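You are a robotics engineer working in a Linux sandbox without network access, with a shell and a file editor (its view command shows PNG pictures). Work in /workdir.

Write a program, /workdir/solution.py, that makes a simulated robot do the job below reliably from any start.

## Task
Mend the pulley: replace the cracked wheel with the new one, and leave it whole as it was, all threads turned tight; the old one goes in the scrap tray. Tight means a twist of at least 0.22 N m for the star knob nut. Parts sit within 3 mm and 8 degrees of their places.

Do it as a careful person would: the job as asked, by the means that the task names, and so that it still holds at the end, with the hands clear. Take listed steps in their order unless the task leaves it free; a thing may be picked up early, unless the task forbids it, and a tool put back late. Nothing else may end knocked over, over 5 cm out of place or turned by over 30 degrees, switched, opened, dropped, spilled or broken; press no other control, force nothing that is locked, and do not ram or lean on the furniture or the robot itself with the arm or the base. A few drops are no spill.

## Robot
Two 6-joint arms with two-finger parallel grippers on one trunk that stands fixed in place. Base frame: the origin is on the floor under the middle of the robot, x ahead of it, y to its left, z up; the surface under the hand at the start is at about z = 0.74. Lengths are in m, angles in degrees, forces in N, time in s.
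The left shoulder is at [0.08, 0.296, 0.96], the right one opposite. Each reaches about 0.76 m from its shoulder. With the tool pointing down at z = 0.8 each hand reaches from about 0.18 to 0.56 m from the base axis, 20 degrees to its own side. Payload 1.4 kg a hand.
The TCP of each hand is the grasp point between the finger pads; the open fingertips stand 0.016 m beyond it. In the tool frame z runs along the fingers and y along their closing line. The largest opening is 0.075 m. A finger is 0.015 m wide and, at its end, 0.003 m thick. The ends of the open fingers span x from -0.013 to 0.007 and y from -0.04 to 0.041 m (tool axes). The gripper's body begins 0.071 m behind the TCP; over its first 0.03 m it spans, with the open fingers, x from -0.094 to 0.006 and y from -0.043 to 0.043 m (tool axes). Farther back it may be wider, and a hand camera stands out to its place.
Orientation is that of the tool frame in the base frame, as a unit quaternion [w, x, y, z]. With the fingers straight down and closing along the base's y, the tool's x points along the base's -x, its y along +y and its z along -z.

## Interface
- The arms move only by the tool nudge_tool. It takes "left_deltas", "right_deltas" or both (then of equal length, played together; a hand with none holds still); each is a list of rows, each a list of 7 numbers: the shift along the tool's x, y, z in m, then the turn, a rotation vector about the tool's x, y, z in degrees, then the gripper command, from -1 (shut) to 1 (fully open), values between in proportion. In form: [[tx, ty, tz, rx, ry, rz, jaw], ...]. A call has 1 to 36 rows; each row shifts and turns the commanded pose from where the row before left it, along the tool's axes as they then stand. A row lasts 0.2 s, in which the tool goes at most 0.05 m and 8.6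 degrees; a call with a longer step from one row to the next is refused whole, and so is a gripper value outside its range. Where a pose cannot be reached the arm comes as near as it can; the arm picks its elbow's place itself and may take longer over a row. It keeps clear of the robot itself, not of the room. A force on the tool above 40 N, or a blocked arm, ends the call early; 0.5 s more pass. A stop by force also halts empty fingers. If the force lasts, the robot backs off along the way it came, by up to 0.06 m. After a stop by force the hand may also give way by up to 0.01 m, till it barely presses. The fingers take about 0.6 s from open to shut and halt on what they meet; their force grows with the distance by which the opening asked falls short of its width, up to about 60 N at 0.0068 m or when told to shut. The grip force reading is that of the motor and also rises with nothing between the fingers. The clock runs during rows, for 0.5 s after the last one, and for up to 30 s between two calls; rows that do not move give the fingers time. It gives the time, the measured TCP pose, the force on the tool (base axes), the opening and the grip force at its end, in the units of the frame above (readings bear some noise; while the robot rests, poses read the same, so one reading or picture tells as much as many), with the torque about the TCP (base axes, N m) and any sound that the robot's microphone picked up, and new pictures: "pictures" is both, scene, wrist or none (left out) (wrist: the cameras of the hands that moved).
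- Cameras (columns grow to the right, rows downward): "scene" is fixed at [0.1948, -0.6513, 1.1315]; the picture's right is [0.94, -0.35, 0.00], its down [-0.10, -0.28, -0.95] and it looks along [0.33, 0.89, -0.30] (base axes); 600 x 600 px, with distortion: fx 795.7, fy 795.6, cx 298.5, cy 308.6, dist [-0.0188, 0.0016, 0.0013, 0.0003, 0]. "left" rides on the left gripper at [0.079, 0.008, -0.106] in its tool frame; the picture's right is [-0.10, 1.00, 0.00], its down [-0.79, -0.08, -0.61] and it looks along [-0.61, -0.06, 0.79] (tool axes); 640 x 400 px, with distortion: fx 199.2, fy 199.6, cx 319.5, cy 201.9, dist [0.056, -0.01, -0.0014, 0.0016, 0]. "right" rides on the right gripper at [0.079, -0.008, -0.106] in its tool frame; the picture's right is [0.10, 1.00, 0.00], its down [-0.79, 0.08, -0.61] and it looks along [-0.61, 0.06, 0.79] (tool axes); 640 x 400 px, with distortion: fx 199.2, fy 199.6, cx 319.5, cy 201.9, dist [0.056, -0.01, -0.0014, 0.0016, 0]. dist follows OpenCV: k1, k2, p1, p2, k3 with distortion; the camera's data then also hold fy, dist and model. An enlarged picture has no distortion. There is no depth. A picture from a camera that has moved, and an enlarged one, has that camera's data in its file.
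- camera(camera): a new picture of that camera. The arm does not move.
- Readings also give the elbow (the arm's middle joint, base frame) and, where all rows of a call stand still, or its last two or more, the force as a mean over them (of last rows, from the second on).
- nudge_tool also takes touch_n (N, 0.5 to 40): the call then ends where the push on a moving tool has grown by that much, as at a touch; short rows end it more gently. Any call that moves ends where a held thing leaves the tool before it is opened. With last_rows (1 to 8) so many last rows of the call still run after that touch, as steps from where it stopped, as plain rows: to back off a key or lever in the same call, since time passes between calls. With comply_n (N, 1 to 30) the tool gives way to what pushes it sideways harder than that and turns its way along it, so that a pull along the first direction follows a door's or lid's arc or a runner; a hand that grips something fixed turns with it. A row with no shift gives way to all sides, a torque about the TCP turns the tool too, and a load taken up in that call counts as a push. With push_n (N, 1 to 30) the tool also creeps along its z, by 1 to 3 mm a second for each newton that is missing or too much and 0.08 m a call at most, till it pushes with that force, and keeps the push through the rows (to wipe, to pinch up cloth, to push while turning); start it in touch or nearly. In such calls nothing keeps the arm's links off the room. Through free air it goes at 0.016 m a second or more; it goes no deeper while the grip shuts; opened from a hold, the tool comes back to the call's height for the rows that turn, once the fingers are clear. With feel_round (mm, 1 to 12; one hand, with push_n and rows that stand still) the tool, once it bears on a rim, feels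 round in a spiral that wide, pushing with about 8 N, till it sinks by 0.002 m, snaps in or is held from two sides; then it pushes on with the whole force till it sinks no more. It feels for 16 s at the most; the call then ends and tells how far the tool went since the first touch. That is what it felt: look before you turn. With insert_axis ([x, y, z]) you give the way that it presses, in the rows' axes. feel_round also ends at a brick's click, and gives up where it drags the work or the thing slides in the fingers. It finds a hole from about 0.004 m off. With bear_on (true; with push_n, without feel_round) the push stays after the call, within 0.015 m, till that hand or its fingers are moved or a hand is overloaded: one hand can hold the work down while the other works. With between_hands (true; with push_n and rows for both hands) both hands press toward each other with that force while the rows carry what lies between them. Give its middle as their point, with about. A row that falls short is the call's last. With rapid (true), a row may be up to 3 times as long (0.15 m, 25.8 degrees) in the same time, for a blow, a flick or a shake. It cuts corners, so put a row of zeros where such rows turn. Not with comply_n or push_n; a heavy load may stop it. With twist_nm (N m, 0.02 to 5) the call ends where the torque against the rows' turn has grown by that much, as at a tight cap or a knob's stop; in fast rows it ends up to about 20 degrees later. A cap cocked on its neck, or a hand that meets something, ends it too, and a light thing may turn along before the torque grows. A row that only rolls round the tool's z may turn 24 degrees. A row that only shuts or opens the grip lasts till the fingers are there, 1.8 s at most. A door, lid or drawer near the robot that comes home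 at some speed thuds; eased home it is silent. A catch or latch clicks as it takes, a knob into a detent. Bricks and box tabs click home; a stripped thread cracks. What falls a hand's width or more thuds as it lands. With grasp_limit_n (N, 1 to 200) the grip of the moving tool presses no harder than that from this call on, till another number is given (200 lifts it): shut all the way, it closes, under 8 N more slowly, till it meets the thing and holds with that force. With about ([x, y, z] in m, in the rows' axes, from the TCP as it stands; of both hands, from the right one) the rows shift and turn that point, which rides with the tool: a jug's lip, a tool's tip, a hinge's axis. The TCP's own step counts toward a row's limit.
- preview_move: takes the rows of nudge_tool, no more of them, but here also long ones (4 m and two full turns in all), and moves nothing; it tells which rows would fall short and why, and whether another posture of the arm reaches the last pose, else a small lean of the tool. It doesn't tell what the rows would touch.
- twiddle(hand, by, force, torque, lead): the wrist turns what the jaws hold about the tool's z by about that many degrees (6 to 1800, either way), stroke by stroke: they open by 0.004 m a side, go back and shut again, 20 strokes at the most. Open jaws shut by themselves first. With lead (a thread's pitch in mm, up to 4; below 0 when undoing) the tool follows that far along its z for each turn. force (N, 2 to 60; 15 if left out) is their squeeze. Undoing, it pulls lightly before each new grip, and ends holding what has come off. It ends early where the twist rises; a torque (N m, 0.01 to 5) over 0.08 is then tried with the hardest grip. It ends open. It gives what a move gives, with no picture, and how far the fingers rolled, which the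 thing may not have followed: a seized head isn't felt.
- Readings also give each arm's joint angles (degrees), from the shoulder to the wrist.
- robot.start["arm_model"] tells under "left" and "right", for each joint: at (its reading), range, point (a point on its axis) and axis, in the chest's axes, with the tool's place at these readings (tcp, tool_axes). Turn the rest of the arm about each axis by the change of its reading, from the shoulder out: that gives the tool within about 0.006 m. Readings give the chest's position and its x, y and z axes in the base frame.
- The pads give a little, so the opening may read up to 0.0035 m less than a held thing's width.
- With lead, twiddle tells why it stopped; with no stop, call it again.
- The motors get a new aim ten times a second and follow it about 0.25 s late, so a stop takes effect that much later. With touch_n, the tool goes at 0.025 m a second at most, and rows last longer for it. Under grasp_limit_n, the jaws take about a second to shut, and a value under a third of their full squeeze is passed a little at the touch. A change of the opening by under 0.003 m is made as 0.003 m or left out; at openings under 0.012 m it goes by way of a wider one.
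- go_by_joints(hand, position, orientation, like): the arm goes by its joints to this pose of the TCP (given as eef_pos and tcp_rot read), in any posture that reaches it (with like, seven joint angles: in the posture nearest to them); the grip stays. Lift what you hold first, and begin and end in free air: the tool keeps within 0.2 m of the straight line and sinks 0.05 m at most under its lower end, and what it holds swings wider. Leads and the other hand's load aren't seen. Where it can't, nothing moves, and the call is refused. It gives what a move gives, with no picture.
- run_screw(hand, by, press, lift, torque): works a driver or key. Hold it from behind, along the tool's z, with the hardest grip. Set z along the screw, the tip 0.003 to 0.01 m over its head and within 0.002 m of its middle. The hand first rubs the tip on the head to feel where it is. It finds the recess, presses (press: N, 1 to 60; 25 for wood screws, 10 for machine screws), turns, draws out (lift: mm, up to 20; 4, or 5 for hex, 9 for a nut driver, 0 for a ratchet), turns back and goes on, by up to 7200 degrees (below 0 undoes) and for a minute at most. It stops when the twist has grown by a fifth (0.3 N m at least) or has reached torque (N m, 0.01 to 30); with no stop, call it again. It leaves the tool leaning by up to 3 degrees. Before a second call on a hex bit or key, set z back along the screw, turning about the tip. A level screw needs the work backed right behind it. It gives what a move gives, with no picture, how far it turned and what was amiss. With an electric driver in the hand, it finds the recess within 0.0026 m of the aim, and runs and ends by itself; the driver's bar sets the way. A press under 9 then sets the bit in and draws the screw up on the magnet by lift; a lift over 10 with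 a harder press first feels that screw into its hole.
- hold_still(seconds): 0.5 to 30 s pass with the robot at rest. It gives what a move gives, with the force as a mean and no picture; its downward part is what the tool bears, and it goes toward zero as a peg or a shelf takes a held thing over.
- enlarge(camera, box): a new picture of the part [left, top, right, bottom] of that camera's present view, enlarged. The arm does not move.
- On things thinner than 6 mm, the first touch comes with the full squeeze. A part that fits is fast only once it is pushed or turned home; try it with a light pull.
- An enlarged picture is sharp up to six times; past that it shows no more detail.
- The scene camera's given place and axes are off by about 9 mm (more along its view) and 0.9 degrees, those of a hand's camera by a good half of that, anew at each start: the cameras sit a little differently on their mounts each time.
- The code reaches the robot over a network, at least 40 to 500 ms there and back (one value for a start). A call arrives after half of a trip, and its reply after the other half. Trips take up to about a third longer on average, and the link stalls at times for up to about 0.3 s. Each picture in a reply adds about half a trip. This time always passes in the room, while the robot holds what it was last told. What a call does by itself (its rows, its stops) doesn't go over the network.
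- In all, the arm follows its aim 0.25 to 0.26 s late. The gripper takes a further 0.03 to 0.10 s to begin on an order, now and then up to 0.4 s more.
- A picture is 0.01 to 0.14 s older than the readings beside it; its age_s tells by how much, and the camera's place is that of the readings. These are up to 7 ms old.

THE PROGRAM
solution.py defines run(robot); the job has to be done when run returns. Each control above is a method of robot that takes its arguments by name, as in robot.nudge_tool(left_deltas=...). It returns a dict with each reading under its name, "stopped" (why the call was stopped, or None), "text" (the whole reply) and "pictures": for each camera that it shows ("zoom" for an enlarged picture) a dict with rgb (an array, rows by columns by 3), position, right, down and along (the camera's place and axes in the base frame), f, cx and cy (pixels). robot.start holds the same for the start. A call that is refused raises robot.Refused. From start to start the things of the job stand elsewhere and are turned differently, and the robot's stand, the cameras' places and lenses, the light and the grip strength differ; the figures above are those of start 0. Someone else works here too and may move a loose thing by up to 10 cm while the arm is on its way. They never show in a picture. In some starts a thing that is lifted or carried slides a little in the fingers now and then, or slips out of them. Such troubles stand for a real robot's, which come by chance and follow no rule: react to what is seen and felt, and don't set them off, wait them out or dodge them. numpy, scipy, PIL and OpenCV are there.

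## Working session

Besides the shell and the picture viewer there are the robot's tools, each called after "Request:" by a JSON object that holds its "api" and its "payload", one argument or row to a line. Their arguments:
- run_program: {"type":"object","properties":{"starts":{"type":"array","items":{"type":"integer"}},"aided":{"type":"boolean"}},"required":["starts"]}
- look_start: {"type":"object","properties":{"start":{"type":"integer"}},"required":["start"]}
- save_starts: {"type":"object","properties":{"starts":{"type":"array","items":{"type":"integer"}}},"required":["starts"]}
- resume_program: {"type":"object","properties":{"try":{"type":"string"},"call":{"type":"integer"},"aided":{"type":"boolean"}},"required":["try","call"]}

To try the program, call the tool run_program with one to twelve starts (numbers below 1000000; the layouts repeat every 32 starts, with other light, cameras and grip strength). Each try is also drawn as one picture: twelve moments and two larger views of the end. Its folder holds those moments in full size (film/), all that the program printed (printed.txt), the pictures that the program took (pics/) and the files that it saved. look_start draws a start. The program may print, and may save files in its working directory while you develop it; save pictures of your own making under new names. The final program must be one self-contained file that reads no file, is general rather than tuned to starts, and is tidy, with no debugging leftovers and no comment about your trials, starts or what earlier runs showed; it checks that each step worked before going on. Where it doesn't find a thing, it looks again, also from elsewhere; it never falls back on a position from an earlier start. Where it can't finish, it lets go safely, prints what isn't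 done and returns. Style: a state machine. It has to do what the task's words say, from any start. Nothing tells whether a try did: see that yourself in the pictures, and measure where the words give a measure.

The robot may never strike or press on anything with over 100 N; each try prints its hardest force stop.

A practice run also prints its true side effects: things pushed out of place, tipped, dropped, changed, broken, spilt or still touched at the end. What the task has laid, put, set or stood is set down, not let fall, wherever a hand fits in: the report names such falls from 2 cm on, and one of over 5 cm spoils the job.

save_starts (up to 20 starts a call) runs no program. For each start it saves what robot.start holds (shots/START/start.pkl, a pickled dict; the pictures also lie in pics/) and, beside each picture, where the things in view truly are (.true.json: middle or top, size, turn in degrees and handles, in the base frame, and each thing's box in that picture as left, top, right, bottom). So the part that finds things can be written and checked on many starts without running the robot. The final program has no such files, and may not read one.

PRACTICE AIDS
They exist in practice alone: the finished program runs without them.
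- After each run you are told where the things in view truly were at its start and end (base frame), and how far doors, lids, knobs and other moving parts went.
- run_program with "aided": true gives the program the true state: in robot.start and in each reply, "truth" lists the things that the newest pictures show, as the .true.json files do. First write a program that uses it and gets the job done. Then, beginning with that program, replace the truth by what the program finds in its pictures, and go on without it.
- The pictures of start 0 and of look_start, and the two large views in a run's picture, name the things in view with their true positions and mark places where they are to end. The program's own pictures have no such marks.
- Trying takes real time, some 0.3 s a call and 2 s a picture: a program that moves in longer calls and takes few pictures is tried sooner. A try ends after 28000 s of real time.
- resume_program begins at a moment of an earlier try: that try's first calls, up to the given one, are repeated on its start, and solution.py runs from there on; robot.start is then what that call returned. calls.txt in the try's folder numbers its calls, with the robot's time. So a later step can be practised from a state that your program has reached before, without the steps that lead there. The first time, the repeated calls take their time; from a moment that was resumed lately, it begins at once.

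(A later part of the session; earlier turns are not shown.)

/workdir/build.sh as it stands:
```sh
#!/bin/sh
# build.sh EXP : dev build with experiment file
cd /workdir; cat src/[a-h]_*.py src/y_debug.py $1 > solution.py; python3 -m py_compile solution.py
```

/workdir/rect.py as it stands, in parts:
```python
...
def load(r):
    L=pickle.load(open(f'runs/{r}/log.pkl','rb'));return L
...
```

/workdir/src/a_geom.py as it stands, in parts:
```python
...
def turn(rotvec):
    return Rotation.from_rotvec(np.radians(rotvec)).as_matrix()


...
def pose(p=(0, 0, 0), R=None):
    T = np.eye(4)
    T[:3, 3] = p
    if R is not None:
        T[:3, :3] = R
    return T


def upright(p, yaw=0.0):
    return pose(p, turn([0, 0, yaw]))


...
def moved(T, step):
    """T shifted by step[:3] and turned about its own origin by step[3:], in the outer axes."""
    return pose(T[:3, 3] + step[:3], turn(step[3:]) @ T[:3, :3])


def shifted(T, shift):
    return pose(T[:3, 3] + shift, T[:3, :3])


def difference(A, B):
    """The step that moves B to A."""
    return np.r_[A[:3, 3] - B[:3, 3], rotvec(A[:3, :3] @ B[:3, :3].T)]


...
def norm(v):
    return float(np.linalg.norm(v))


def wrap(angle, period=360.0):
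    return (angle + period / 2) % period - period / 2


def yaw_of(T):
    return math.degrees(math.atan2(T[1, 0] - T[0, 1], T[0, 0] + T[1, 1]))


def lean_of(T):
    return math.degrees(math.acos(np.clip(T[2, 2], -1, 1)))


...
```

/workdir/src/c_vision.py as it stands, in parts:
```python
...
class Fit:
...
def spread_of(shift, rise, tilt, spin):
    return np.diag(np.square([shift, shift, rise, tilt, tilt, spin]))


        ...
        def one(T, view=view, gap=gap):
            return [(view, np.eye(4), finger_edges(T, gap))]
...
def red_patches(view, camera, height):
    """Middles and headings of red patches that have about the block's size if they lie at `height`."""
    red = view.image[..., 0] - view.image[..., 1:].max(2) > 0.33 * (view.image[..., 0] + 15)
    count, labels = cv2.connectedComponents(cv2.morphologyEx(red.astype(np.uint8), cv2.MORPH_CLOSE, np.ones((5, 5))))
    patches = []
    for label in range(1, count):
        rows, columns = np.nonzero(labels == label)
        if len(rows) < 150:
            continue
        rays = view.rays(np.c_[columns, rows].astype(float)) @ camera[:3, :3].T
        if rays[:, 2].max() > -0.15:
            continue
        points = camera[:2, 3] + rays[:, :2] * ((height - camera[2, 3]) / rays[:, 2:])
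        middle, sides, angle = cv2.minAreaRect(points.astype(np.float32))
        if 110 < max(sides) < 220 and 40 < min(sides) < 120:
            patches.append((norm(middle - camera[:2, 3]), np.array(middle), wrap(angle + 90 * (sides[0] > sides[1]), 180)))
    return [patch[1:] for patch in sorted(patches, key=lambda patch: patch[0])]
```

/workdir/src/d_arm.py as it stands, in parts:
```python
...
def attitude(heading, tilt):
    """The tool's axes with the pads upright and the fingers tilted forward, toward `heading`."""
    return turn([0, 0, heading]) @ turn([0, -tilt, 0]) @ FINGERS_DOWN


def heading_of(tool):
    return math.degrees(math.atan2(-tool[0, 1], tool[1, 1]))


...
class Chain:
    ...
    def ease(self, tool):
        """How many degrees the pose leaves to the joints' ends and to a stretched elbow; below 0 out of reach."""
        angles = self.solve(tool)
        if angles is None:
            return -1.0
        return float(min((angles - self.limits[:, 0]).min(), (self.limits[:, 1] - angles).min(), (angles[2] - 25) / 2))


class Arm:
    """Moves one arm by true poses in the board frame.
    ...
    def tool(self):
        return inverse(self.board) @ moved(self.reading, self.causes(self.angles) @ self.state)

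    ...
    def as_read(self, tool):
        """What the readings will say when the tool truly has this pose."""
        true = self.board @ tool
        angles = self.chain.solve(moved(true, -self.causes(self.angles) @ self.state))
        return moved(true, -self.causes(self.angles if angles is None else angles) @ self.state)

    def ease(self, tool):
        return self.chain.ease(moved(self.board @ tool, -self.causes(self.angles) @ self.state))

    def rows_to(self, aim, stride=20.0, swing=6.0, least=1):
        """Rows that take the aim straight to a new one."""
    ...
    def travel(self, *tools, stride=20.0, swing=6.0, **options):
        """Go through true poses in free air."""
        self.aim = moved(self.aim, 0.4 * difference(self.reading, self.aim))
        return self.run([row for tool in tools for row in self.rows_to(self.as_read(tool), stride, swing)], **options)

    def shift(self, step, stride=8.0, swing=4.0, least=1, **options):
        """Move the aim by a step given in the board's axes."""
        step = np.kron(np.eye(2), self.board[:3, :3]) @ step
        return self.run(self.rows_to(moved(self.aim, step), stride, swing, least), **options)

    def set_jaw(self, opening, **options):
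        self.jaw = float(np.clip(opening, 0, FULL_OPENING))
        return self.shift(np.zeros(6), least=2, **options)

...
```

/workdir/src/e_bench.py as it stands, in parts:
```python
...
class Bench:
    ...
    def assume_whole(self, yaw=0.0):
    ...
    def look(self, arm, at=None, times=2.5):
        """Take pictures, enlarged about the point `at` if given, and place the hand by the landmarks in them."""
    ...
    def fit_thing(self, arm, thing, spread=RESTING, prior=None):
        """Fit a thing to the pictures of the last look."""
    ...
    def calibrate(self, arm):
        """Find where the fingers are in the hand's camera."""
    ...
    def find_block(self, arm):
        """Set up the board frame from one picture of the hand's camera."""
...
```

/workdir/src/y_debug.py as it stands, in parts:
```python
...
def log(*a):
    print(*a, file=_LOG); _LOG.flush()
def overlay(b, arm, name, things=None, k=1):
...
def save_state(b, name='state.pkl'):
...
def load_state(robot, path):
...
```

View /workdir/runs/008_start11/o001_first.png

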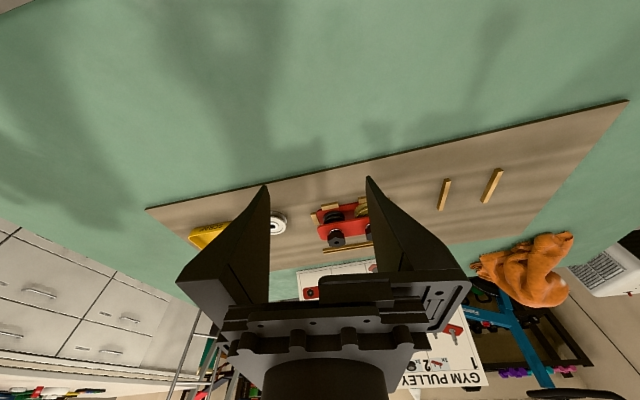

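View /workdir/runs/008_start3/o002_last.png

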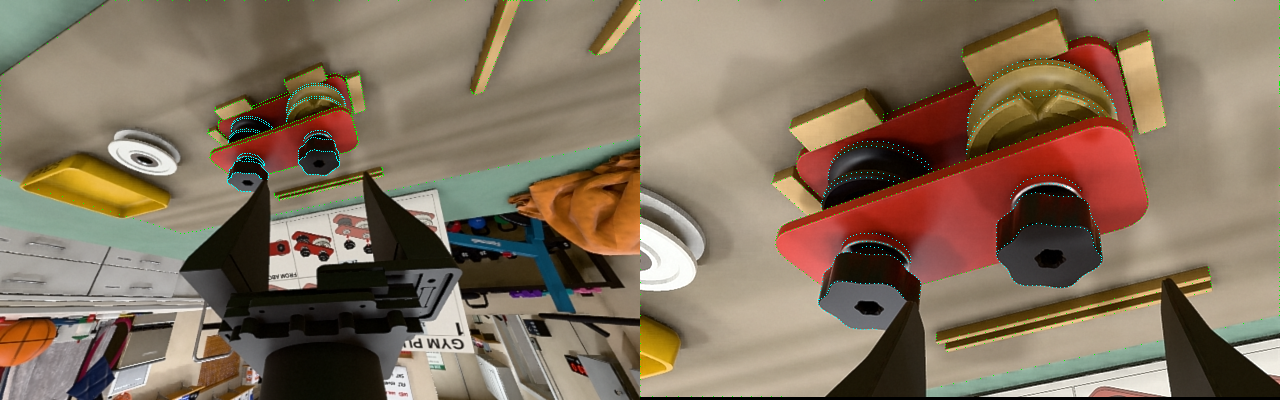

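```bash
cd /workdir && cat runs/008_start3/log.txt runs/008_start11/log.txt; ls runs/008_start11/pics; cat shots/11/pics/000_scene.true.json | head -c 3500
```

```text
cal True [-3.71 -4.17 10.24 -0.02 -0.4  -0.13]
found True [519.24  85.75 749.  ] 0.0 1.5335216522216797
(-60, 0, 170) -15 sup 0.83 n 1258 innov [ 0.41  1.27 -1.88  0.5   0.39 -0.01] sd [0.11 0.15 0.15 0.04 0.04 0.04] 1.3s
     knob 0.84 282 [-0.06  0.13  0.01  0.01  0.1   0.05]
(-20, 0, 130) -15 sup 0.87 n 1178 innov [ 0.19 -0.53 -0.26 -0.    0.02 -0.04] sd [0.08 0.11 0.11 0.04 0.04 0.03] 1.5s
     knob 0.80 278 [-0.13  0.1   0.02  0.04  0.08  0.14]
(0, 36, 115) 25 sup 0.87 n 1158 innov [-0.16 -1.42  0.54  0.14 -0.09 -0.14] sd [0.07 0.1  0.09 0.04 0.04 0.03] 1.2s
     knob 0.91 238 [ 0.11  0.   -0.06 -0.02  0.1  -0.05]
(0, 36, 115) -55 sup 0.80 n 1124 innov [ 1.13  0.93 -0.33  0.06 -0.02  0.05] sd [0.07 0.1  0.15 0.06 0.04 0.03] 1.5s
     knob 0.79 276 [-0.1   0.21 -0.03  0.03  0.04 -0.06]
(0, 0, 120) -90 sup 0.68 n 739 innov [0.64 1.33 0.33 0.04 0.   0.22] sd [0.14 0.14 0.17 0.09 0.06 0.06] 1.2s
     knob 0.55 238 [-0.3   0.15 -0.02 -0.02  0.01 -0.7 ]
(0, 200, 100) -90 sup 0.93 n 954 innov [ 1.16 -2.48  0.93 -0.41  0.09  0.08] sd [0.17 0.11 0.2  0.06 0.05 0.04] 1.4s
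     knob 0.71 280 [ 0.07 -0.21 -0.04 -0.01 -0.02 -0.37]
(-75, 120, 60) -10 sup 0.88 n 998 innov [ 0.18 -0.07 -0.43 -0.22  0.1  -0.17] sd [0.13 0.13 0.11 0.03 0.04 0.05] 1.2s
     knob 1.00 34 [ 0.27 -0.04  0.01  0.   -0.   -0.19]
(-80, -100, 100) -30 sup 0.90 n 1057 innov [ 0.69  0.41 -1.62  0.53 -0.17 -0.07] sd [0.13 0.16 0.14 0.05 0.03 0.05] 1.3s
     knob 0.71 272 [ 0.15  0.08 -0.05 -0.07  0.01 -0.05]
(-10, 36, 110) -15 sup 0.88 n 1250 innov [-0.1   0.16 -0.33  0.01  0.1  -0.14] sd [0.07 0.08 0.09 0.03 0.03 0.04] 1.7s
     knob 0.81 248 [ 0.02  0.01 -0.06 -0.04  0.05  0.62]
[-0.11 -0.09  0.03  2.98  0.41 -2.75 -0.46  0.34 -0.43 24.78 12.75 -1.98  0.65  0.16 -0.13  0.04 -0.5   0.07  0.03  0.03  0.46  0.54 -0.15  0.   -0.01 -0.   -0.01 -0.01
 -0.04  0.13 -0.23  0.    0.07 -0.12]
cal True [-2.63 -0.74  6.82 -0.24 -0.05 -0.14]
found False [1260.47  484.38  749.  ] -89.99999999999999 1.0637340545654297
000_left.json
000_left.png
000_right.json
000_right.png
000_scene.json
000_scene.png
004_left.json
004_left.png
005_zoom.json
005_zoom.png
006_left.json
006_left.png
007_zoom.json
007_zoom.png
008_left.json
008_left.png
{"time_s": 0.0, "things": [{"name": "small black wheel", "centre": [0.555, 0.184, 0.768], "size": [0.046, 0.045, 0.02], "yaw": -90.0, "tilt": 0, "foot_top_z": [0.758, 0.778], "box": [274, 352, 302, 372]}, {"name": "new wheel", "centre": [0.535, 0.055, 0.759], "size": [0.058, 0.057, 0.02], "yaw": -90.0, "tilt": 0, "foot_top_z": [0.749, 0.769], "box": [294, 396, 333, 431]}, {"name": "pulley block cover", "centre": [0.555, 0.22, 0.793], "size": [0.14, 0.048, 0.005], "yaw": -90.0, "tilt": 0, "foot_top_z": [0.791, 0.796], "box": [250, 314, 308, 361]}, {"name": "thick washer", "centre": [0.555, 0.256, 0.798], "size": [0.026, 0.025, 0.004], "yaw": -90.0, "tilt": 0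, "foot_top_z": [0.796, 0.8], "box": [261, 320, 277, 327]}, {"name": "thick washer", "centre": [0.555, 0.184, 0.798], "size": [0.026, 0.025, 0.004], "yaw": -90.0, "tilt": 0, "foot_top_z": [0.796, 0.8], "box": [279, 343, 296, 349]}, {"name": "star knob nut", "centre": [0.555, 0.256, 0.81], "size": [0.036, 0.036, 0.021], "yaw": -90.0, "tilt": 0, "foot_top_z": [0.8, 0.821], "box": [259, 304, 279, 324]}, {"name": "star knob nut", "centre": [0.555, 0.184, 0.81], "size": [0.036, 0.036, 0.021], "yaw": -90.0, "tilt": 0, "foot_top_z": [0.8, 0.821], "box": [277, 326, 298, 346]}, {"name": "cracked wheel", "centre": [0.555, 0.256, 0.768], "size": [0.058, 0.057, 0.02], "yaw": -90.0, "tilt": 0, "foot_top_z": [0.758, 0.778], "box": [252, 327, 273, 351]}, {"name": "scrap", "top": [0.565, -0.07, 0.753], "size": [0.104, 0.104], "yaw": -90.0}, {"name": "pulley block base", "centre": [0.555, 0.22, 0.778], "size": [0.14, 0.048, 0.057], "yaw": -90.0, "tilt": 0, "foot_top_z": [0.749, 0.806], "box": [251, 336, 308, 382]}, {"name": "scrap tray", "centre": [0.565, -0.07, 0.761], "size": [0.11, 0.11, 0.025], "yaw": -90.0, "tilt": 0, "foot_top_z": [0.749, 0.774], "box": [323, 418, 425, 499]}, {"name": "pulley project board", "centre": [0.6, 0.22, 0.749], "size": [0.78, 0.32, 0.019], "yaw": -90.0, "tilt": 0, "foot_top_z": [0.74, 0.759], "box": [192, 234, 528, 549]}]}
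```

```bash
cd /workdir && cat > t7.py <<'EOF'
exec(open('src/a_geom.py').read()); exec(open('src/b_model.py').read()); exec(open('src/c_vision.py').read()); exec(open('src/d_arm.py').read())
import pickle
class F: pass
f=F(); f.start=pickle.load(open('shots/0/start.pkl','rb'))
L=Arm(f,'left')
print(L.chain.limits)
for x in (505,555):
  for y in (34,106,184,256):
    sw=math.degrees(math.atan2(y-300,x-60))
    out=[]
    for t in (0,8,14,20,26):
      e=[L.chain.ease(pose((x,y,820),attitude(sw+d,t))) for d in (-60,-30,0,30,60)]
      out.append('t%d:'%t+','.join('%.0f'%v for v in e))
    print(x,y,round(sw),' '.join(out))
EOF
python3 t7.py
```

```text
[[-148.  173.]
 [ -88.  118.]
 [   2.  175.]
 [ -88.   88.]
 [   2.  178.]
 [-118.  118.]]
505 34 -31 t0:-1,-1,-1,-1,-1 t8:-0,-1,-1,-1,-0 t14:8,11,11,11,8 t20:13,18,19,18,13 t26:17,23,25,23,17
505 106 -24 t0:9,0,-1,0,9 t8:15,14,14,14,15 t14:19,21,21,21,19 t20:22,26,27,26,22 t26:25,30,32,30,25
505 184 -15 t0:18,13,11,13,18 t8:22,21,21,21,22 t14:25,26,27,26,25 t20:28,31,32,31,28 t26:30,35,36,34,30
505 256 -6 t0:21,17,16,17,21 t8:25,24,24,24,25 t14:28,29,29,29,28 t20:30,33,34,33,30 t26:32,37,38,37,32
555 34 -28 t0:-1,-1,-1,-1,-1 t8:-1,-1,-1,-1,-1 t14:-1,-1,-1,-1,-1 t20:-1,-4,3,-4,-1 t26:-1,11,14,11,-1
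555 106 -21 t0:-1,-1,-1,-1,-1 t8:-1,-1,-1,-1,-1 t14:-0,4,5,4,-1 t20:8,14,16,14,8 t26:13,20,22,20,13
555 184 -13 t0:-1,-1,-1,-1,-1 t8:7,5,4,5,7 t14:12,14,15,14,12 t20:16,20,22,20,16 t26:19,25,27,25,19
555 256 -5 t0:3,-1,-1,-1,3 t8:12,10,10,10,12 t14:16,18,18,18,16 t20:19,23,24,23,19 t26:22,28,30,28,22
```

```bash
cd /workdir && python3 - <<'EOF'
import re
s=open('src/e_bench.py').read()
s=s.replace("""        if 110 < max(sides)""","""        if 110 < max(sides)""")
open('src/e_bench.py','w').write(s)
s=open('src/c_vision.py').read()
s=s.replace("""        if 110 < max(sides) < 220 and 40 < min(sides) < 120:""","""        if 110 < max(sides) < 220 and 40 < min(sides) < 120 and norm(middle) < 750:""")
open('src/c_vision.py','w').write(s)
s=open('src/d_arm.py').read()
s=s.replace('''    def set_jaw(self''','''    def follow(self, tools, stride=20.0, swing=8.0, **options):
        """Go through true poses, of which the first is meant to be the present one."""
        offset = difference(self.aim, self.as_read(tools[0]))
        aims = [moved(self.as_read(tool), offset) for tool in tools[1:]]
        return self.run([row for aim in aims for row in self.rows_to(aim, stride, swing)], **options)

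    def home_in(self, tool, tolerance=0.5, height=0.7, tries=7):
        """Nudge the tool to a pose that friction keeps it a little short of."""
        for _ in range(tries):
            miss = difference(tool, self.tool)
            if norm(miss[:2]) < tolerance and abs(miss[2]) < height and norm(miss[3:]) < 0.8:
                return True
            if self.shift(miss):
                break
        return False

    def set_jaw(self''')
s=s.replace('''def heading_of(tool):''','''def reaching(point, heading, tilt):
    """The tool's pose with the middle of the pads over `point` and the fingertips at its height."""
    return pose(np.array(point, float) + turn([0, 0, heading]) @ [-6.0, 0.0, 16.0], attitude(heading, tilt))


def swung(tool, axis, angle, rise=0.0):
    """The tool's pose after a turn about the upright line through `axis`."""
    return upright(np.r_[axis[:2], rise], angle) @ pose(np.r_[-axis[:2], 0]) @ tool


def heading_of(tool):''')
open('src/d_arm.py','w').write(s)
EOF
cat >> src/y_debug.py <<'EOF'
def truth(b, arm, names=None):
    out = []
    for t in arm.reply.get('truth', {}).get('things', []) if isinstance(arm.reply.get('truth'), dict) else arm.reply.get('truth', []):
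        if 'centre' in t and (names is None or any(n in t['name'] for n in names)):
            out.append('%s %s y%.0f t%.0f' % (t['name'][:9], np.round(np.array(t['centre']) * 1000 - getattr(b, 'origin', 0), 1), t['yaw'], t['tilt']))
    return ' | '.join(out)
def start_up(robot):
    b=Bench(robot);L=b.left
    b.right.travel(pose((200,-380,960),attitude(0,0)))
    L.travel(pose((400,170,930),attitude(-15,22)))
    log('cal',b.calibrate(L))
    b.assume_whole()
    ok=b.find_block(L);log('found',ok,L.board[:3,3],yaw_of(L.board))
    overlay(b,L,'first')
    for p,h,t in [((-60,0,170),-15,15),((-20,0,130),-15,22)]:
        L.travel(pose(p,attitude(h,t)),picture=True)
        f=b.look(L,(0,0,30));log(p,h,'sup %.2f n %d'%(f.support,f.count))
    return b
EOF
cat > exp.py <<'EOF'
def run(robot):
    b=start_up(robot);L=b.left
    save_state(b,'s0.pkl')
    k=b.knobs[0]; H=-15; T=22
    axis=k.pose[:3,3].copy()
    L.jaw=44
    for n in range(16):
        z=k.pose[2,3]
        lobe=yaw_of(k.pose)
        h=H-30+wrap(lobe-(H-30),60)
        g=reaching((*axis[:2],z+4),h,T)
        if n==0:
            L.travel(shifted(g,(0,0,30)),picture=True); b.look(L,axis); L.home_in(shifted(g,(0,0,30)),1,2)
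            L.travel(g,stride=8,picture=True)
        else:
            now=heading_of(L.tool); 
            L.follow([swung(g,axis,a) for a in np.linspace(now-h,0,9)],picture=True)
        f=b.look(L,axis+(0,0,10)); fk=b.fit_thing(L,k,spread_of(1,1.5,1,6))
        log(n,'look %.2f'%f.support,'miss',difference(g,L.tool),'knob %.2f'%fk.support,fk.pose[:3,3],'yaw %.1f lean %.1f'%(yaw_of(fk.pose),lean_of(fk.pose)))
        log('    ',truth(b,L,['knob','base']))
        k.pose=fk.pose; axis=k.pose[:3,3].copy()
        if n in (0,5,10,15): overlay(b,L,'k%d'%n)
        z=k.pose[2,3]; lobe=yaw_of(k.pose); h=H-30+wrap(lobe-(H-30),60); g=reaching((*axis[:2],z+4),h,T)
        ok=L.home_in(g,0.7,1)
        log('    home',ok,difference(g,L.tool),'F',L.force,'T',L.torque)
        L.set_jaw(0); log('    gap %.1f'%L.gap,L.reply['left_grip_force'],'moved',difference(L.tool,g),'F',L.force,'T',L.torque)
        path=[swung(g,axis,a,a/360*1.5) for a in np.linspace(0,60,9)]
        st=L.follow(path,picture=True); log('    stroke',st,'gap %.1f'%L.gap,difference(L.tool,path[-1]),'F',L.force,'T',L.torque,L.reply.get('sound'))
        log('    ',truth(b,L,['knob','base']))
        k.pose=swung(k.pose,axis,60,0.25)
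        L.set_jaw(44)
    log(L.reply['text'])
    save_state(b)
EOF
./build.sh exp.py
```

```text
(no output)
```

Request:
{"api": "run_program", "payload": {
  "starts": [3,11],
  "aided": true
}}

```text
start 3: the program ran to its end; ended at 237 s after 157 calls; force stops 0; side effects: none; picture: runs/009_start3/film.png
truly, at the start (base frame, m): small black wheel middle [0.505, 0.034, 0.768], turned -90.0 degrees; new wheel middle [0.485, -0.095, 0.759], turned -90.0 degrees; pulley block cover middle [0.505, 0.07, 0.793], turned -90.0 degrees; thick washer middle [0.505, 0.106, 0.798], turned -90.0 degrees; thick washer middle [0.505, 0.034, 0.798], turned -90.0 degrees; star knob nut middle [0.505, 0.106, 0.81], turned -90.0 degrees; star knob nut middle [0.505, 0.034, 0.81], turned -90.0 degrees; cracked wheel middle [0.505, 0.106, 0.768], turned -90.0 degrees; scrap top [0.515, -0.22, 0.753], turned -90.0 degrees; pulley block base middle [0.505, 0.07, 0.778], turned -90.0 degrees; scrap tray middle [0.515, -0.22, 0.761], turned -90.0 degrees; pulley project board middle [0.55, 0.07, 0.749], turned -90.0 degrees
truly, at the end (base frame, m): small black wheel middle [0.505, 0.034, 0.768], turned -90.0 degrees; new wheel middle [0.485, -0.095, 0.759], turned -90.0 degrees; pulley block cover middle [0.505, 0.07, 0.793], turned -90.0 degrees; thick washer middle [0.506, 0.106, 0.798], turned -90.0 degrees; thick washer middle [0.505, 0.034, 0.798], turned -90.0 degrees; star knob nut middle [0.505, 0.106, 0.814], turned 140.0 degrees; star knob nut middle [0.505, 0.034, 0.81], turned -90.0 degrees; cracked wheel middle [0.505, 0.106, 0.768], turned -90.0 degrees; scrap top [0.515, -0.22, 0.753], turned -90.0 degrees; pulley block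 base middle [0.505, 0.07, 0.778], turned -90.0 degrees; pulley project board middle [0.55, 0.07, 0.749], turned -90.0 degrees; scrap tray middle [0.515, -0.22, 0.761], turned -90.0 degrees; pulley block leaflet middle [0.846, 0.038, 0.873], turned -90.0 degrees

start 11: the program ran to its end; ended at 190 s after 148 calls; force stops 0; side effects: none; picture: runs/009_start11/film.png
truly, at the start (base frame, m): small black wheel middle [0.555, 0.184, 0.768], turned -90.0 degrees; new wheel middle [0.535, 0.055, 0.759], turned -90.0 degrees; pulley block cover middle [0.555, 0.22, 0.793], turned -90.0 degrees; thick washer middle [0.555, 0.256, 0.798], turned -90.0 degrees; thick washer middle [0.555, 0.184, 0.798], turned -90.0 degrees; star knob nut middle [0.555, 0.256, 0.81], turned -90.0 degrees; star knob nut middle [0.555, 0.184, 0.81], turned -90.0 degrees; cracked wheel middle [0.555, 0.256, 0.768], turned -90.0 degrees; scrap top [0.565, -0.07, 0.753], turned -90.0 degrees; pulley block base middle [0.555, 0.22, 0.778], turned -90.0 degrees; scrap tray middle [0.565, -0.07, 0.761], turned -90.0 degrees; pulley project board middle [0.6, 0.22, 0.749], turned -90.0 degrees
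truly, at the end (base frame, m): small black wheel middle [0.556, 0.184, 0.768], turned -90.0 degrees; new wheel middle [0.535, 0.055, 0.759], turned -90.0 degrees; pulley block cover middle [0.555, 0.22, 0.793], turned -90.0 degrees; thick washer middle [0.556, 0.256, 0.798], turned -90.0 degrees; thick washer middle [0.556, 0.184, 0.798], turned -90.0 degrees; star knob nut middle [0.555, 0.256, 0.814], turned 138.0 degrees; star knob nut middle [0.556, 0.184, 0.81], turned -90.0 degrees; cracked wheel middle [0.555, 0.256, 0.768], turned -90.0 degrees; scrap top [0.565, -0.07, 0.753], turned -90.0 degrees; pulley block base middle [0.555, 0.22, 0.778], turned -90.0 degrees; pulley project board middle [0.6, 0.22, 0.749], turned -90.0 degrees; pulley block leaflet middle [0.886, 0.233, 0.873], turned -89.0 degrees; scrap tray middle [0.565, -0.07, 0.761], turned -90.0 degrees
```

```bash
cd /workdir && cut -c1-230 runs/009_start3/log.txt | head -130
```

```text
cal True
found True [520.4   50.55 749.  ] 0.0
(-60, 0, 170) -15 sup 0.84 n 1256
(-20, 0, 130) -15 sup 0.84 n 1174
0 look 0.84 miss [-1.95  0.17 -4.7   0.06  0.23 -0.07] knob 0.76 [-0.06 36.15 51.  ] yaw 0.2 lean 0.5
     star knob [505. 106. 810.] y-90 t0 | star knob [505.  34. 810.] y-90 t0 | pulley bl [505.  70. 778.] y-90 t0
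    home True [ 0.12 -0.39  0.1   0.12  0.34  0.14] F [-0.8  0.   1.1] T [ 0.01  0.03 -0.03]
    gap 34.8 52.5 moved [-0.38  0.23 -1.03 -0.05  0.01 -0.13] F [-1.9  0.9  1. ] T [-0.13 -0.17  0.  ]
    stroke None gap 34.8 [-0.13  0.48 -1.21 -0.12 -0.17 -0.36] F [-3.8  1.3  0.3] T [ 0.15 -0.16 -0.09] None
     star knob [505. 106. 811.] y-30 t0 | star knob [505.  34. 810.] y-90 t0 | pulley bl [505.  70. 778.] y-90 t0
1 look 0.84 miss [-0.79  2.75  0.79 -0.18  0.14 -0.12] knob 0.72 [-0.12 36.2  51.23] yaw 59.8 lean 0.7
     star knob [505. 106. 811.] y-30 t0 | star knob [505.  34. 810.] y-90 t0 | pulley bl [505.  70. 778.] y-90 t0
    home False [-0.91  0.96 -2.41  0.05 -0.   -0.06] F [ 0.7 -0.4 -0.5] T [-0.04  0.    0.  ]
    gap 34.8 51.9 moved [ 0.32 -1.33  2.31 -0.1  -0.09  0.06] F [ 2.4 -0.7  0.5] T [ 0.01 -0.09 -0.03]
    stroke None gap 34.8 [ 0.01 -0.21  1.83 -0.05 -0.31  0.3 ] F [-3.7  4.8 -0.1] T [-0.3   0.08 -0.05] None
     star knob [504. 106. 811.] y30 t0 | star knob [505.  34. 810.] y-90 t0 | pulley bl [505.  70. 778.] y-90 t0
2 look 0.81 miss [-0.27  3.46 -7.44 -0.38  0.85  0.29] knob 0.72 [-0.3  36.12 51.55] yaw 119.9 lean 0.8
     star knob [505. 106. 811.] y30 t0 | star knob [505.  34. 810.] y-90 t0 | pulley bl [505.  70. 778.] y-90 t0
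    home True [ 0.13  0.27  0.89 -0.03 -0.39 -0.02] F [-1.4  1.1  0.3] T [ 0.    0.01 -0.03]
    gap 34.8 51.9 moved [ 0.32 -0.15 -0.71  0.06  0.22  0.08] F [ 0.8 -0.7  1.7] T [ 0.13  0.07 -0.03]
    stroke None gap 34.8 [ 0.78  1.07 -0.69 -0.23 -0.2  -0.16] F [-2.7  1.1 -0.2] T [ 0.1  -0.15 -0.1 ] None
     star knob [505. 106. 811.] y89 t0 | star knob [505.  34. 811.] y-90 t0 | pulley bl [505.  70. 778.] y-90 t0
3 look 0.78 miss [ 0.1  -1.    0.57  0.31 -0.06 -0.64] knob 0.75 [-0.23 36.3  51.87] yaw 179.2 lean 0.8
     star knob [505. 106. 811.] y89 t0 | star knob [505.  34. 810.] y-90 t0 | pulley bl [505.  70. 778.] y-90 t0
    home False [ 1.05  0.33  0.56 -0.17 -0.16 -0.01] F [-4.9  1.8 -0.7] T [-0.04 -0.04 -0.03]
    gap 34.8 51.7 moved [-0.26 -0.53 -0.01  0.14 -0.12 -0.1 ] F [-0.3  0.9 -0.2] T [-0.16  0.05  0.03]
    stroke None gap 34.8 [-0.22 -0.43 -0.96  0.03 -0.31 -0.21] F [-2.   3.2  0.2] T [-0.11  0.03 -0.09] None
     star knob [504. 106. 811.] y148 t0 | star knob [505.  34. 810.] y-90 t0 | pulley bl [505.  70. 778.] y-90 t0
4 look 0.82 miss [ 1.37  5.54 -4.13 -0.03  0.51  0.15] knob 0.69 [-0.21 35.99 51.87] yaw -122.4 lean 0.7
     star knob [505. 106. 811.] y147 t0 | star knob [505.  34. 810.] y-90 t0 | pulley bl [505.  70. 778.] y-90 t0
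    home False [ 1.05  0.4   2.14  0.07 -0.11  0.04] F [ 0.6  0.1 -0.7] T [ 0.03 -0.02 -0.01]
    gap 34.8 52.1 moved [-0.25 -0.31 -0.75  0.07  0.1  -0.15] F [-0.8  0.9  0.1] T [-0.12  0.05  0.03]
    stroke None gap 34.8 [ 0.25  0.32 -0.69  0.02 -0.08 -0.55] F [ 6.3 -1.7  0.5] T [ 0.01 -0.05 -0.11] None
     star knob [505. 106. 811.] y-154 t0 | star knob [505.  34. 810.] y-90 t0 | pulley bl [505.  70. 778.] y-90 t0
5 look 0.81 miss [ 0.01  3.86 -1.65 -0.11  0.44 -0.38] knob 0.72 [-0.29 36.18 52.25] yaw -63.6 lean 0.7
     star knob [505. 106. 811.] y-153 t0 | star knob [505.  34. 810.] y-90 t0 | pulley bl [505.  70. 778.] y-90 t0
    home True [-0.25 -0.41  0.22  0.03 -0.02  0.16] F [ 3.  -2.   0.6] T [0.08 0.02 0.08]
    gap 34.8 52.1 moved [-0.34  0.42 -0.32  0.06  0.36 -0.26] F [-1.1  0.7  0.1] T [-0.02  0.01 -0.02]
    stroke None gap 34.8 [-0.51  0.59 -0.42 -0.02  0.04 -0.5 ] F [-3.1  1.3 -0.7] T [ 0.26 -0.12 -0.08] None
     star knob [505. 106. 812.] y-94 t0 | star knob [505.  34. 810.] y-90 t0 | pulley bl [505.  70. 778.] y-90 t0
6 look 0.84 miss [-0.37  2.66 -3.53 -0.01  0.23  0.1 ] knob 0.73 [-0.41 36.4  52.7 ] yaw -4.0 lean 1.0
     star knob [505. 106. 812.] y-94 t0 | star knob [505.  34. 810.] y-90 t0 | pulley bl [505.  70. 778.] y-90 t0
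    home True [ 0.14 -0.35 -0.72  0.11 -0.15  0.03] F [ 3.6 -1.8  0. ] T [-0.04  0.06  0.  ]
    gap 34.8 51.8 moved [ 0.47  0.34  0.33 -0.05  0.1   0.01] F [ 0.8 -0.9  0.9] T [0.02 0.16 0.02]
    stroke None gap 34.8 [ 1.6   2.31  0.93 -0.32 -0.42 -0.58] F [ 5.3 -3.6  0.1] T [ 0.27 -0.17 -0.09] None
     star knob [505. 106. 812.] y-35 t0 | star knob [505.  34. 811.] y-90 t0 | pulley bl [505.  70. 778.] y-90 t0
7 look 0.82 miss [-0.41  1.05 -1.09  0.23  0.4  -0.39] knob 0.70 [-0.45 36.48 52.93] yaw 54.6 lean 0.9
     star knob [505. 106. 812.] y-35 t0 | star knob [505.  34. 810.] y-90 t0 | pulley bl [505.  70. 778.] y-90 t0
    home True [ 0.46 -0.25  0.35  0.   -0.01  0.04] F [ 5.1 -2.  -1.8] T [ 0.   -0.02 -0.03]
    gap 34.8 51.7 moved [-0.27  0.55 -0.32  0.06  0.09 -0.15] F [-3.  -0.2 -0.2] T [ 0.   -0.03  0.09]
    stroke None gap 34.8 [ 0.39  1.58 -0.35 -0.04  0.16 -0.72] F [-5.   1.8 -0.5] T [ 0.31 -0.15 -0.14] None
     star knob [505. 106. 812.] y24 t1 | star knob [506.  34. 811.] y-90 t0 | pulley bl [505.  70. 778.] y-90 t0
8 look 0.82 miss [-1.84  2.09 -5.82  0.49  0.9   0.01] knob 0.76 [-0.32 36.28 52.94] yaw 114.2 lean 0.8
     star knob [505. 106. 812.] y24 t0 | star knob [505.  34. 810.] y-90 t0 | pulley bl [505.  70. 778.] y-90 t0
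    home False [ 1.31 -1.04  0.    0.14  0.14 -0.13] F [ 3.6 -1.6 -0.6] T [ 0.01  0.01 -0.04]
    gap 34.8 51.6 moved [-0.88  1.47 -0.24  0.11 -0.17  0.19] F [ 1.9  0.1 -0.5] T [-0.04  0.07 -0.02]
    stroke None gap 34.8 [-1.4   1.24 -0.    0.05 -0.43 -0.85] F [-1.3  1.1  1.2] T [ 0.32  0.11 -0.07] None
     star knob [504. 106. 812.] y83 t0 | star knob [505.  34. 811.] y-89 t0 | pulley bl [505.  70. 778.] y-89 t0
9 look 0.80 miss [ 0.73  3.47 -6.08  0.19  0.89  0.14] knob 0.69 [-0.37 36.22 53.12] yaw 172.3 lean 1.0
     star knob [505. 106. 812.] y83 t0 | star knob [505.  34. 810.] y-89 t0 | pulley bl [505.  70. 778.] y-89 t0
    home True [-0.16 -0.52  0.5   0.01 -0.17 -0.19] F [-2.8  0.8  0.2] T [ 0.   -0.04  0.01]
    gap 34.8 51.8 moved [ 0.53  0.54 -0.2   0.06  0.2  -0.15] F [ 0.7 -0.2  2.4] T [0.17 0.   0.03]
    stroke None gap 34.8 [ 0.74  1.02 -0.36 -0.19  0.04 -0.29] F [-2.5  1.6 -0.3] T [ 0.01 -0.12 -0.1 ] None
     star knob [505. 106. 813.] y142 t0 | star knob [506.  34. 811.] y-89 t0 | pulley bl [505.  70. 778.] y-89 t0
10 look 0.80 miss [-0.92  0.47  0.97 -0.01  0.06 -0.09] knob 0.74 [-0.28 36.26 53.32] yaw -127.9 lean 0.9
     star knob [505. 106. 812.] y142 t0 | star knob [505.  34. 810.] y-89 t0 | pulley bl [505.  70. 778.] y-89 t0
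    home True [-0.51 -0.32 -0.09  0.06 -0.02  0.05] F [ 1.4 -0.2  0.5] T [-0.01  0.   -0.06]
    gap 34.8 52.1 moved [ 0.71  0.39 -0.5  -0.04 -0.08  0.07] F [ 0.7 -0.2  0.4] T [ 0.08  0.07 -0.03]
    stroke None gap 34.8 [ 1.02 -0.09 -0.32 -0.25 -0.64 -0.57] F [-1.1  0.5  1.1] T [ 0.13  0.11 -0.07] None
     star knob [505. 106. 813.] y-158 t0 | star knob [505.  34. 810.] y-89 t0 | pulley bl [505.  70. 778.] y-89 t0
11 look 0.82 miss [ 0.84  4.78 -2.68  0.28  0.31 -0.14] knob 0.68 [-0.44 36.17 53.54] yaw -68.4 lean 1.1
     star knob [505. 106. 813.] y-158 t0 | star knob [505.  34. 810.] y-89 t0 | pulley bl [505.  70. 778.] y-89 t0
    home True [-0.15  0.46 -0.08 -0.02  0.03  0.21] F [-2.5  1.1 -0.2] T [ 0.   -0.03  0.01]
    gap 34.8 51.9 moved [ 0.66 -0.46  0.11 -0.32 -0.1  -0.11] F [-1.5  0.3  1.2] T [ 0.03 -0.15  0.01]
    stroke None gap 34.8 [ 2.43  2.64  0.87 -0.27 -0.4  -0.6 ] F [ 2.8 -2.3  2.5] T [ 0.41 -0.11 -0.06] None
     star knob [505. 106. 813.] y-99 t0 | star knob [506.  34. 811.] y-89 t0 | pulley bl [505.  70. 778.] y-89 t0
12 look 0.81 miss [-1.31 -0.5   0.85  0.26  0.3  -0.36] knob 0.74 [-0.18 36.13 53.67] yaw -9.3 lean 0.7
     star knob [505. 106. 813.] y-99 t0 | star knob [505.  34. 810.] y-89 t0 | pulley bl [505.  70. 778.] y-89 t0
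    home True [-0.53 -0.21 -0.12  0.16 -0.17  0.02] F [-0.2 -0.8  0.8] T [ 0.03 -0.02  0.01]
    gap 34.8 52.3 moved [ 0.31  0.38 -1.39 -0.16  0.14 -0.02] F [-2.6  1.5  0.6] T [-0.06 -0.16  0.03]
    stroke None gap 34.8 [ 0.51  0.32 -0.94 -0.31 -0.18 -0.09] F [-0.4  0.   3.1] T [ 0.07 -0.19 -0.12] None
     star knob [505. 106. 813.] y-40 t0 | star knob [506.  34. 811.] y-89 t0 | pulley bl [505.  70. 778.] y-89 t0
13 look 0.75 miss [ 1.16  0.87  0.07 -0.08  0.27 -0.02] knob 0.75 [-0.31 36.37 54.12] yaw 51.0 lean 0.8
     star knob [505. 106. 813.] y-39 t0 | star knob [505.  34. 810.] y-89 t0 | pulley bl [505.  70. 778.] y-89 t0
    home False [-0.27  0.35 -1.11  0.17  0.27 -0.09] F [-4.7  1.6 -0.7] T [-0.06 -0.04 -0.05]
    gap 34.8 52.1 moved [ 0.16 -0.63  1.46 -0.08 -0.17 -0.01] F [0.6 0.  0. ] T [-0.2   0.11 -0.06]
    stroke None gap 34.8 [ 0.69 -0.36  1.44  0.02 -0.44  0.19] F [4.7 0.3 0.1] T [-0.14 -0.1  -0.1 ] None
     star knob [505. 106. 813.] y21 t0 | star knob [505.  34. 810.] y-89 t0 | pulley bl [505.  70. 778.] y-89 t0
14 look 0.80 miss [ 1.11  3.98 -1.16 -0.12  0.77  0.45] knob 0.72 [-0.39 36.28 54.24] yaw 111.3 lean 1.0
     star knob [505. 106. 813.] y21 t0 | star knob [505.  34. 810.] y-89 t0 | pulley bl [505.  70. 778.] y-89 t0
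    home True [ 0.05 -0.48 -0.09 -0.05 -0.2  -0.01] F [-4.   1.2  0.6] T [ 0.03 -0.07 -0.02]
    gap 34.8 51.8 moved [ 0.44 -0.05  0.36 -0.05  0.26  0.02] F [-3.   0.2 -0.1] T [ 0.03 -0.18 -0.01]
    stroke None gap 34.8 [ 0.99  0.64  0.45 -0.24  0.03 -0.44] F [ 1.6 -0.5 -1.4] T [ 0.01 -0.13 -0.11] None
     star knob [505. 106. 814.] y80 t0 | star knob [506.  34. 811.] y-89 t0 | pulley bl [505.  70. 778.] y-89 t0
15 look 0.83 miss [ 0.71  0.35 -0.03  0.02 -0.18 -0.48] knob 0.75 [-0.18 36.24 54.3 ] yaw 170.7 lean 0.8
     star knob [505. 106. 813.] y81 t0 | star knob [505.  34. 810.] y-89 t0 | pulley bl [505.  70. 778.] y-89 t0
    home True [-0.48 -0.35  0.06 -0.11 -0.1   0.17] F [-6.5  2.3  0. ] T [-0.05 -0.04  0.05]
    gap 34.8 52.7 moved [ 0.19 -0.33  0.41 -0.18  0.27 -0.28] F [-3.1  0.  -0.7] T [ 0.01 -0.13 -0.01]
    stroke None gap 34.8 [ 1.87  1.32  0.61 -0.28  0.15 -0.38] F [-3.5  0.4  0.2] T [ 0.13 -0.12 -0.1 ] None
     star knob [505. 106. 814.] y140 t1 | star knob [506.  34. 811.] y-90 t1 | pulley bl [505.  70. 778.] y-90 t1
time: 237.2
left_eef_pos: [0.5002, 0.1006, 0.8283]
left_tcp_rot: [0.2, 0.056, 0.977, -0.038]
left_ft_force: [-1.3, 0.5, -0.2]
left_mean force: [-0.87, 0.62, 0.14]
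left_ft_torque: [0.01, -0.03, -0.02]
left_finger_gap: 0.0437
left_grip_force: 0.0
left_joint angles: [24.3, 40.9, 0.0, 84.6, 31.4, 94.0, 16.8]
left_elbow: [0.236, 0.2209, 1.1601]
right_eef_pos: [0.1987, -0.3809, 0.9615]
right_tcp_rot: [-0.002, -0.001, 1.0, -0.01]
right_ft_force: [0.6, 1.0, 1.1]
right_mean force: [-0.02, 0.54, 0.45]
right_ft_torque: [-0.07, 0.03, 0.01]
right_finger_gap: 0.0749
right_grip_force: 0.1
right_joint angles: [-23.0, -16.1, 0.0, 122.6, 73.2, 91.1, -23.1]
right_elbow: [0.0111, -0.2791, 1.2142]
left joints allow a turn about the tool's z of: [140.0, -100.0]
chest position: [0.0001, -0.0001, 0.9598]
chest axes: [[1.0, 0.0, 0.0], [0.0, 1.0, 0.0], [0.0, 0.0, 1.0]]
```

```bash
cd /workdir && tail -3 runs/009_start3/calls.txt | cut -c1-200; cat > exp.py <<'EOF'
def run(robot):
    b=load_state(robot,'/workdir/runs/009_start3/state.pkl');L=b.left
    k=b.knobs[0]; H=-24; T=22; S=90
    axis=k.pose[:3,3].copy()
    L.set_jaw(54)
    for n in range(12):
        z=k.pose[2,3]
        h=H-S/2
        g=reaching((*axis[:2],z+4),h,T)
        now=heading_of(L.tool); L.aim=moved(L.aim,0.7*difference(L.reading,L.aim))
        L.travel(*[swung(g,axis,a) for a in np.linspace(now-h,0,13)[1:]],swing=8,picture=True)
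        f=b.look(L,axis+(0,0,10)); fk=b.fit_thing(L,k,spread_of(1,1.5,1,6))
        log(n,'look %.2f'%f.support,'miss',difference(g,L.tool),'knob %.2f'%fk.support,fk.pose[:3,3],'yaw %.1f lean %.1f'%(yaw_of(fk.pose),lean_of(fk.pose)))
        k.pose=fk.pose; axis=k.pose[:3,3].copy()
        z=k.pose[2,3]; g=reaching((*axis[:2],z+4),h,T)
        ok=L.home_in(g,1.2,1.5,4)
        L.set_jaw(0); log('    gap %.1f'%L.gap,'off %.0f'%wrap(h-yaw_of(k.pose),60),'moved',difference(L.tool,g))
        path=[swung(g,axis,a,a/360*1.25) for a in np.linspace(0,S,13)]
        st=L.follow(path,picture=True); log('    stroke',st,'gap %.1f'%L.gap,difference(L.tool,path[-1]),'F',L.force,'T',L.torque,L.reply.get('sound'))
        log('    ',truth(b,L,['knob','base']))
        k.pose=swung(k.pose,axis,S,S/360*1.25)
        if k.pose[2,3]>55:
            z0=L.tool[2,3]
            for i in range(3):
                L.shift([0,0,2.5,0,0,0],least=3,picture=True); log('    pull %.1f'%(L.tool[2,3]-z0),L.force,L.reply.get('left_mean force'),truth(b,L,['knob','base']))
            tr=L.reply['truth']; tr=tr['things'] if isinstance(tr,dict) else tr
            if all(t['tilt']<1.5 for t in tr if 'base' in t['name']) and L.tool[2,3]-z0>4: 
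                log('free'); break
            L.shift([0,0,-7.5,0,0,0],least=3); L.home_in(path[-1],1.5,1,3)
        L.set_jaw(54)
    b.look(L,axis+(0,0,10)); overlay(b,L,'free')
    save_state(b)
EOF
./build.sh exp.py
```

```text
155 233.3 s nudge_tool
156 235.8 s nudge_tool
157 237.2 s nudge_tool
```

Request:
{"api": "resume_program", "payload": {
  "try": "009_start3",
  "call": 157,
  "aided": true
}}

```text
start 3: the program ran to its end; ended at 449 s after 120 calls; force stops 0; side effects: pb knob is still touched; picture: runs/010_start3/film.png
truly, at the start (base frame, m): small black wheel middle [0.505, 0.034, 0.768], turned -90.0 degrees; new wheel middle [0.485, -0.095, 0.759], turned -90.0 degrees; pulley block cover middle [0.505, 0.07, 0.793], turned -90.0 degrees; thick washer middle [0.505, 0.106, 0.798], turned -90.0 degrees; thick washer middle [0.505, 0.034, 0.798], turned -90.0 degrees; star knob nut middle [0.505, 0.106, 0.81], turned -90.0 degrees; star knob nut middle [0.505, 0.034, 0.81], turned -90.0 degrees; cracked wheel middle [0.505, 0.106, 0.768], turned -90.0 degrees; scrap top [0.515, -0.22, 0.753], turned -90.0 degrees; pulley block base middle [0.505, 0.07, 0.778], turned -90.0 degrees; scrap tray middle [0.515, -0.22, 0.761], turned -90.0 degrees; pulley project board middle [0.55, 0.07, 0.749], turned -90.0 degrees
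truly, at the end (base frame, m): small black wheel middle [0.504, 0.034, 0.768], turned -89.0 degrees; new wheel middle [0.485, -0.095, 0.759], turned -90.0 degrees; pulley block cover middle [0.505, 0.07, 0.793], turned -90.0 degrees; thick washer middle [0.505, 0.106, 0.798], turned -89.0 degrees; thick washer middle [0.505, 0.034, 0.798], turned -90.0 degrees; star knob nut middle [0.505, 0.108, 0.821], turned -133.0 degrees; star knob nut middle [0.505, 0.034, 0.81], turned -90.0 degrees; cracked wheel middle [0.505, 0.106, 0.768], turned -89.0 degrees; scrap top [0.515, -0.22, 0.753], turned -90.0 degrees; pulley block base middle [0.505, 0.07, 0.778], turned -90.0 degrees; pulley project board middle [0.55, 0.07, 0.749], turned -90.0 degrees; scrap tray middle [0.515, -0.22, 0.761], turned -90.0 degrees; pulley block leaflet middle [0.846, 0.038, 0.873], turned -90.0 degrees
```

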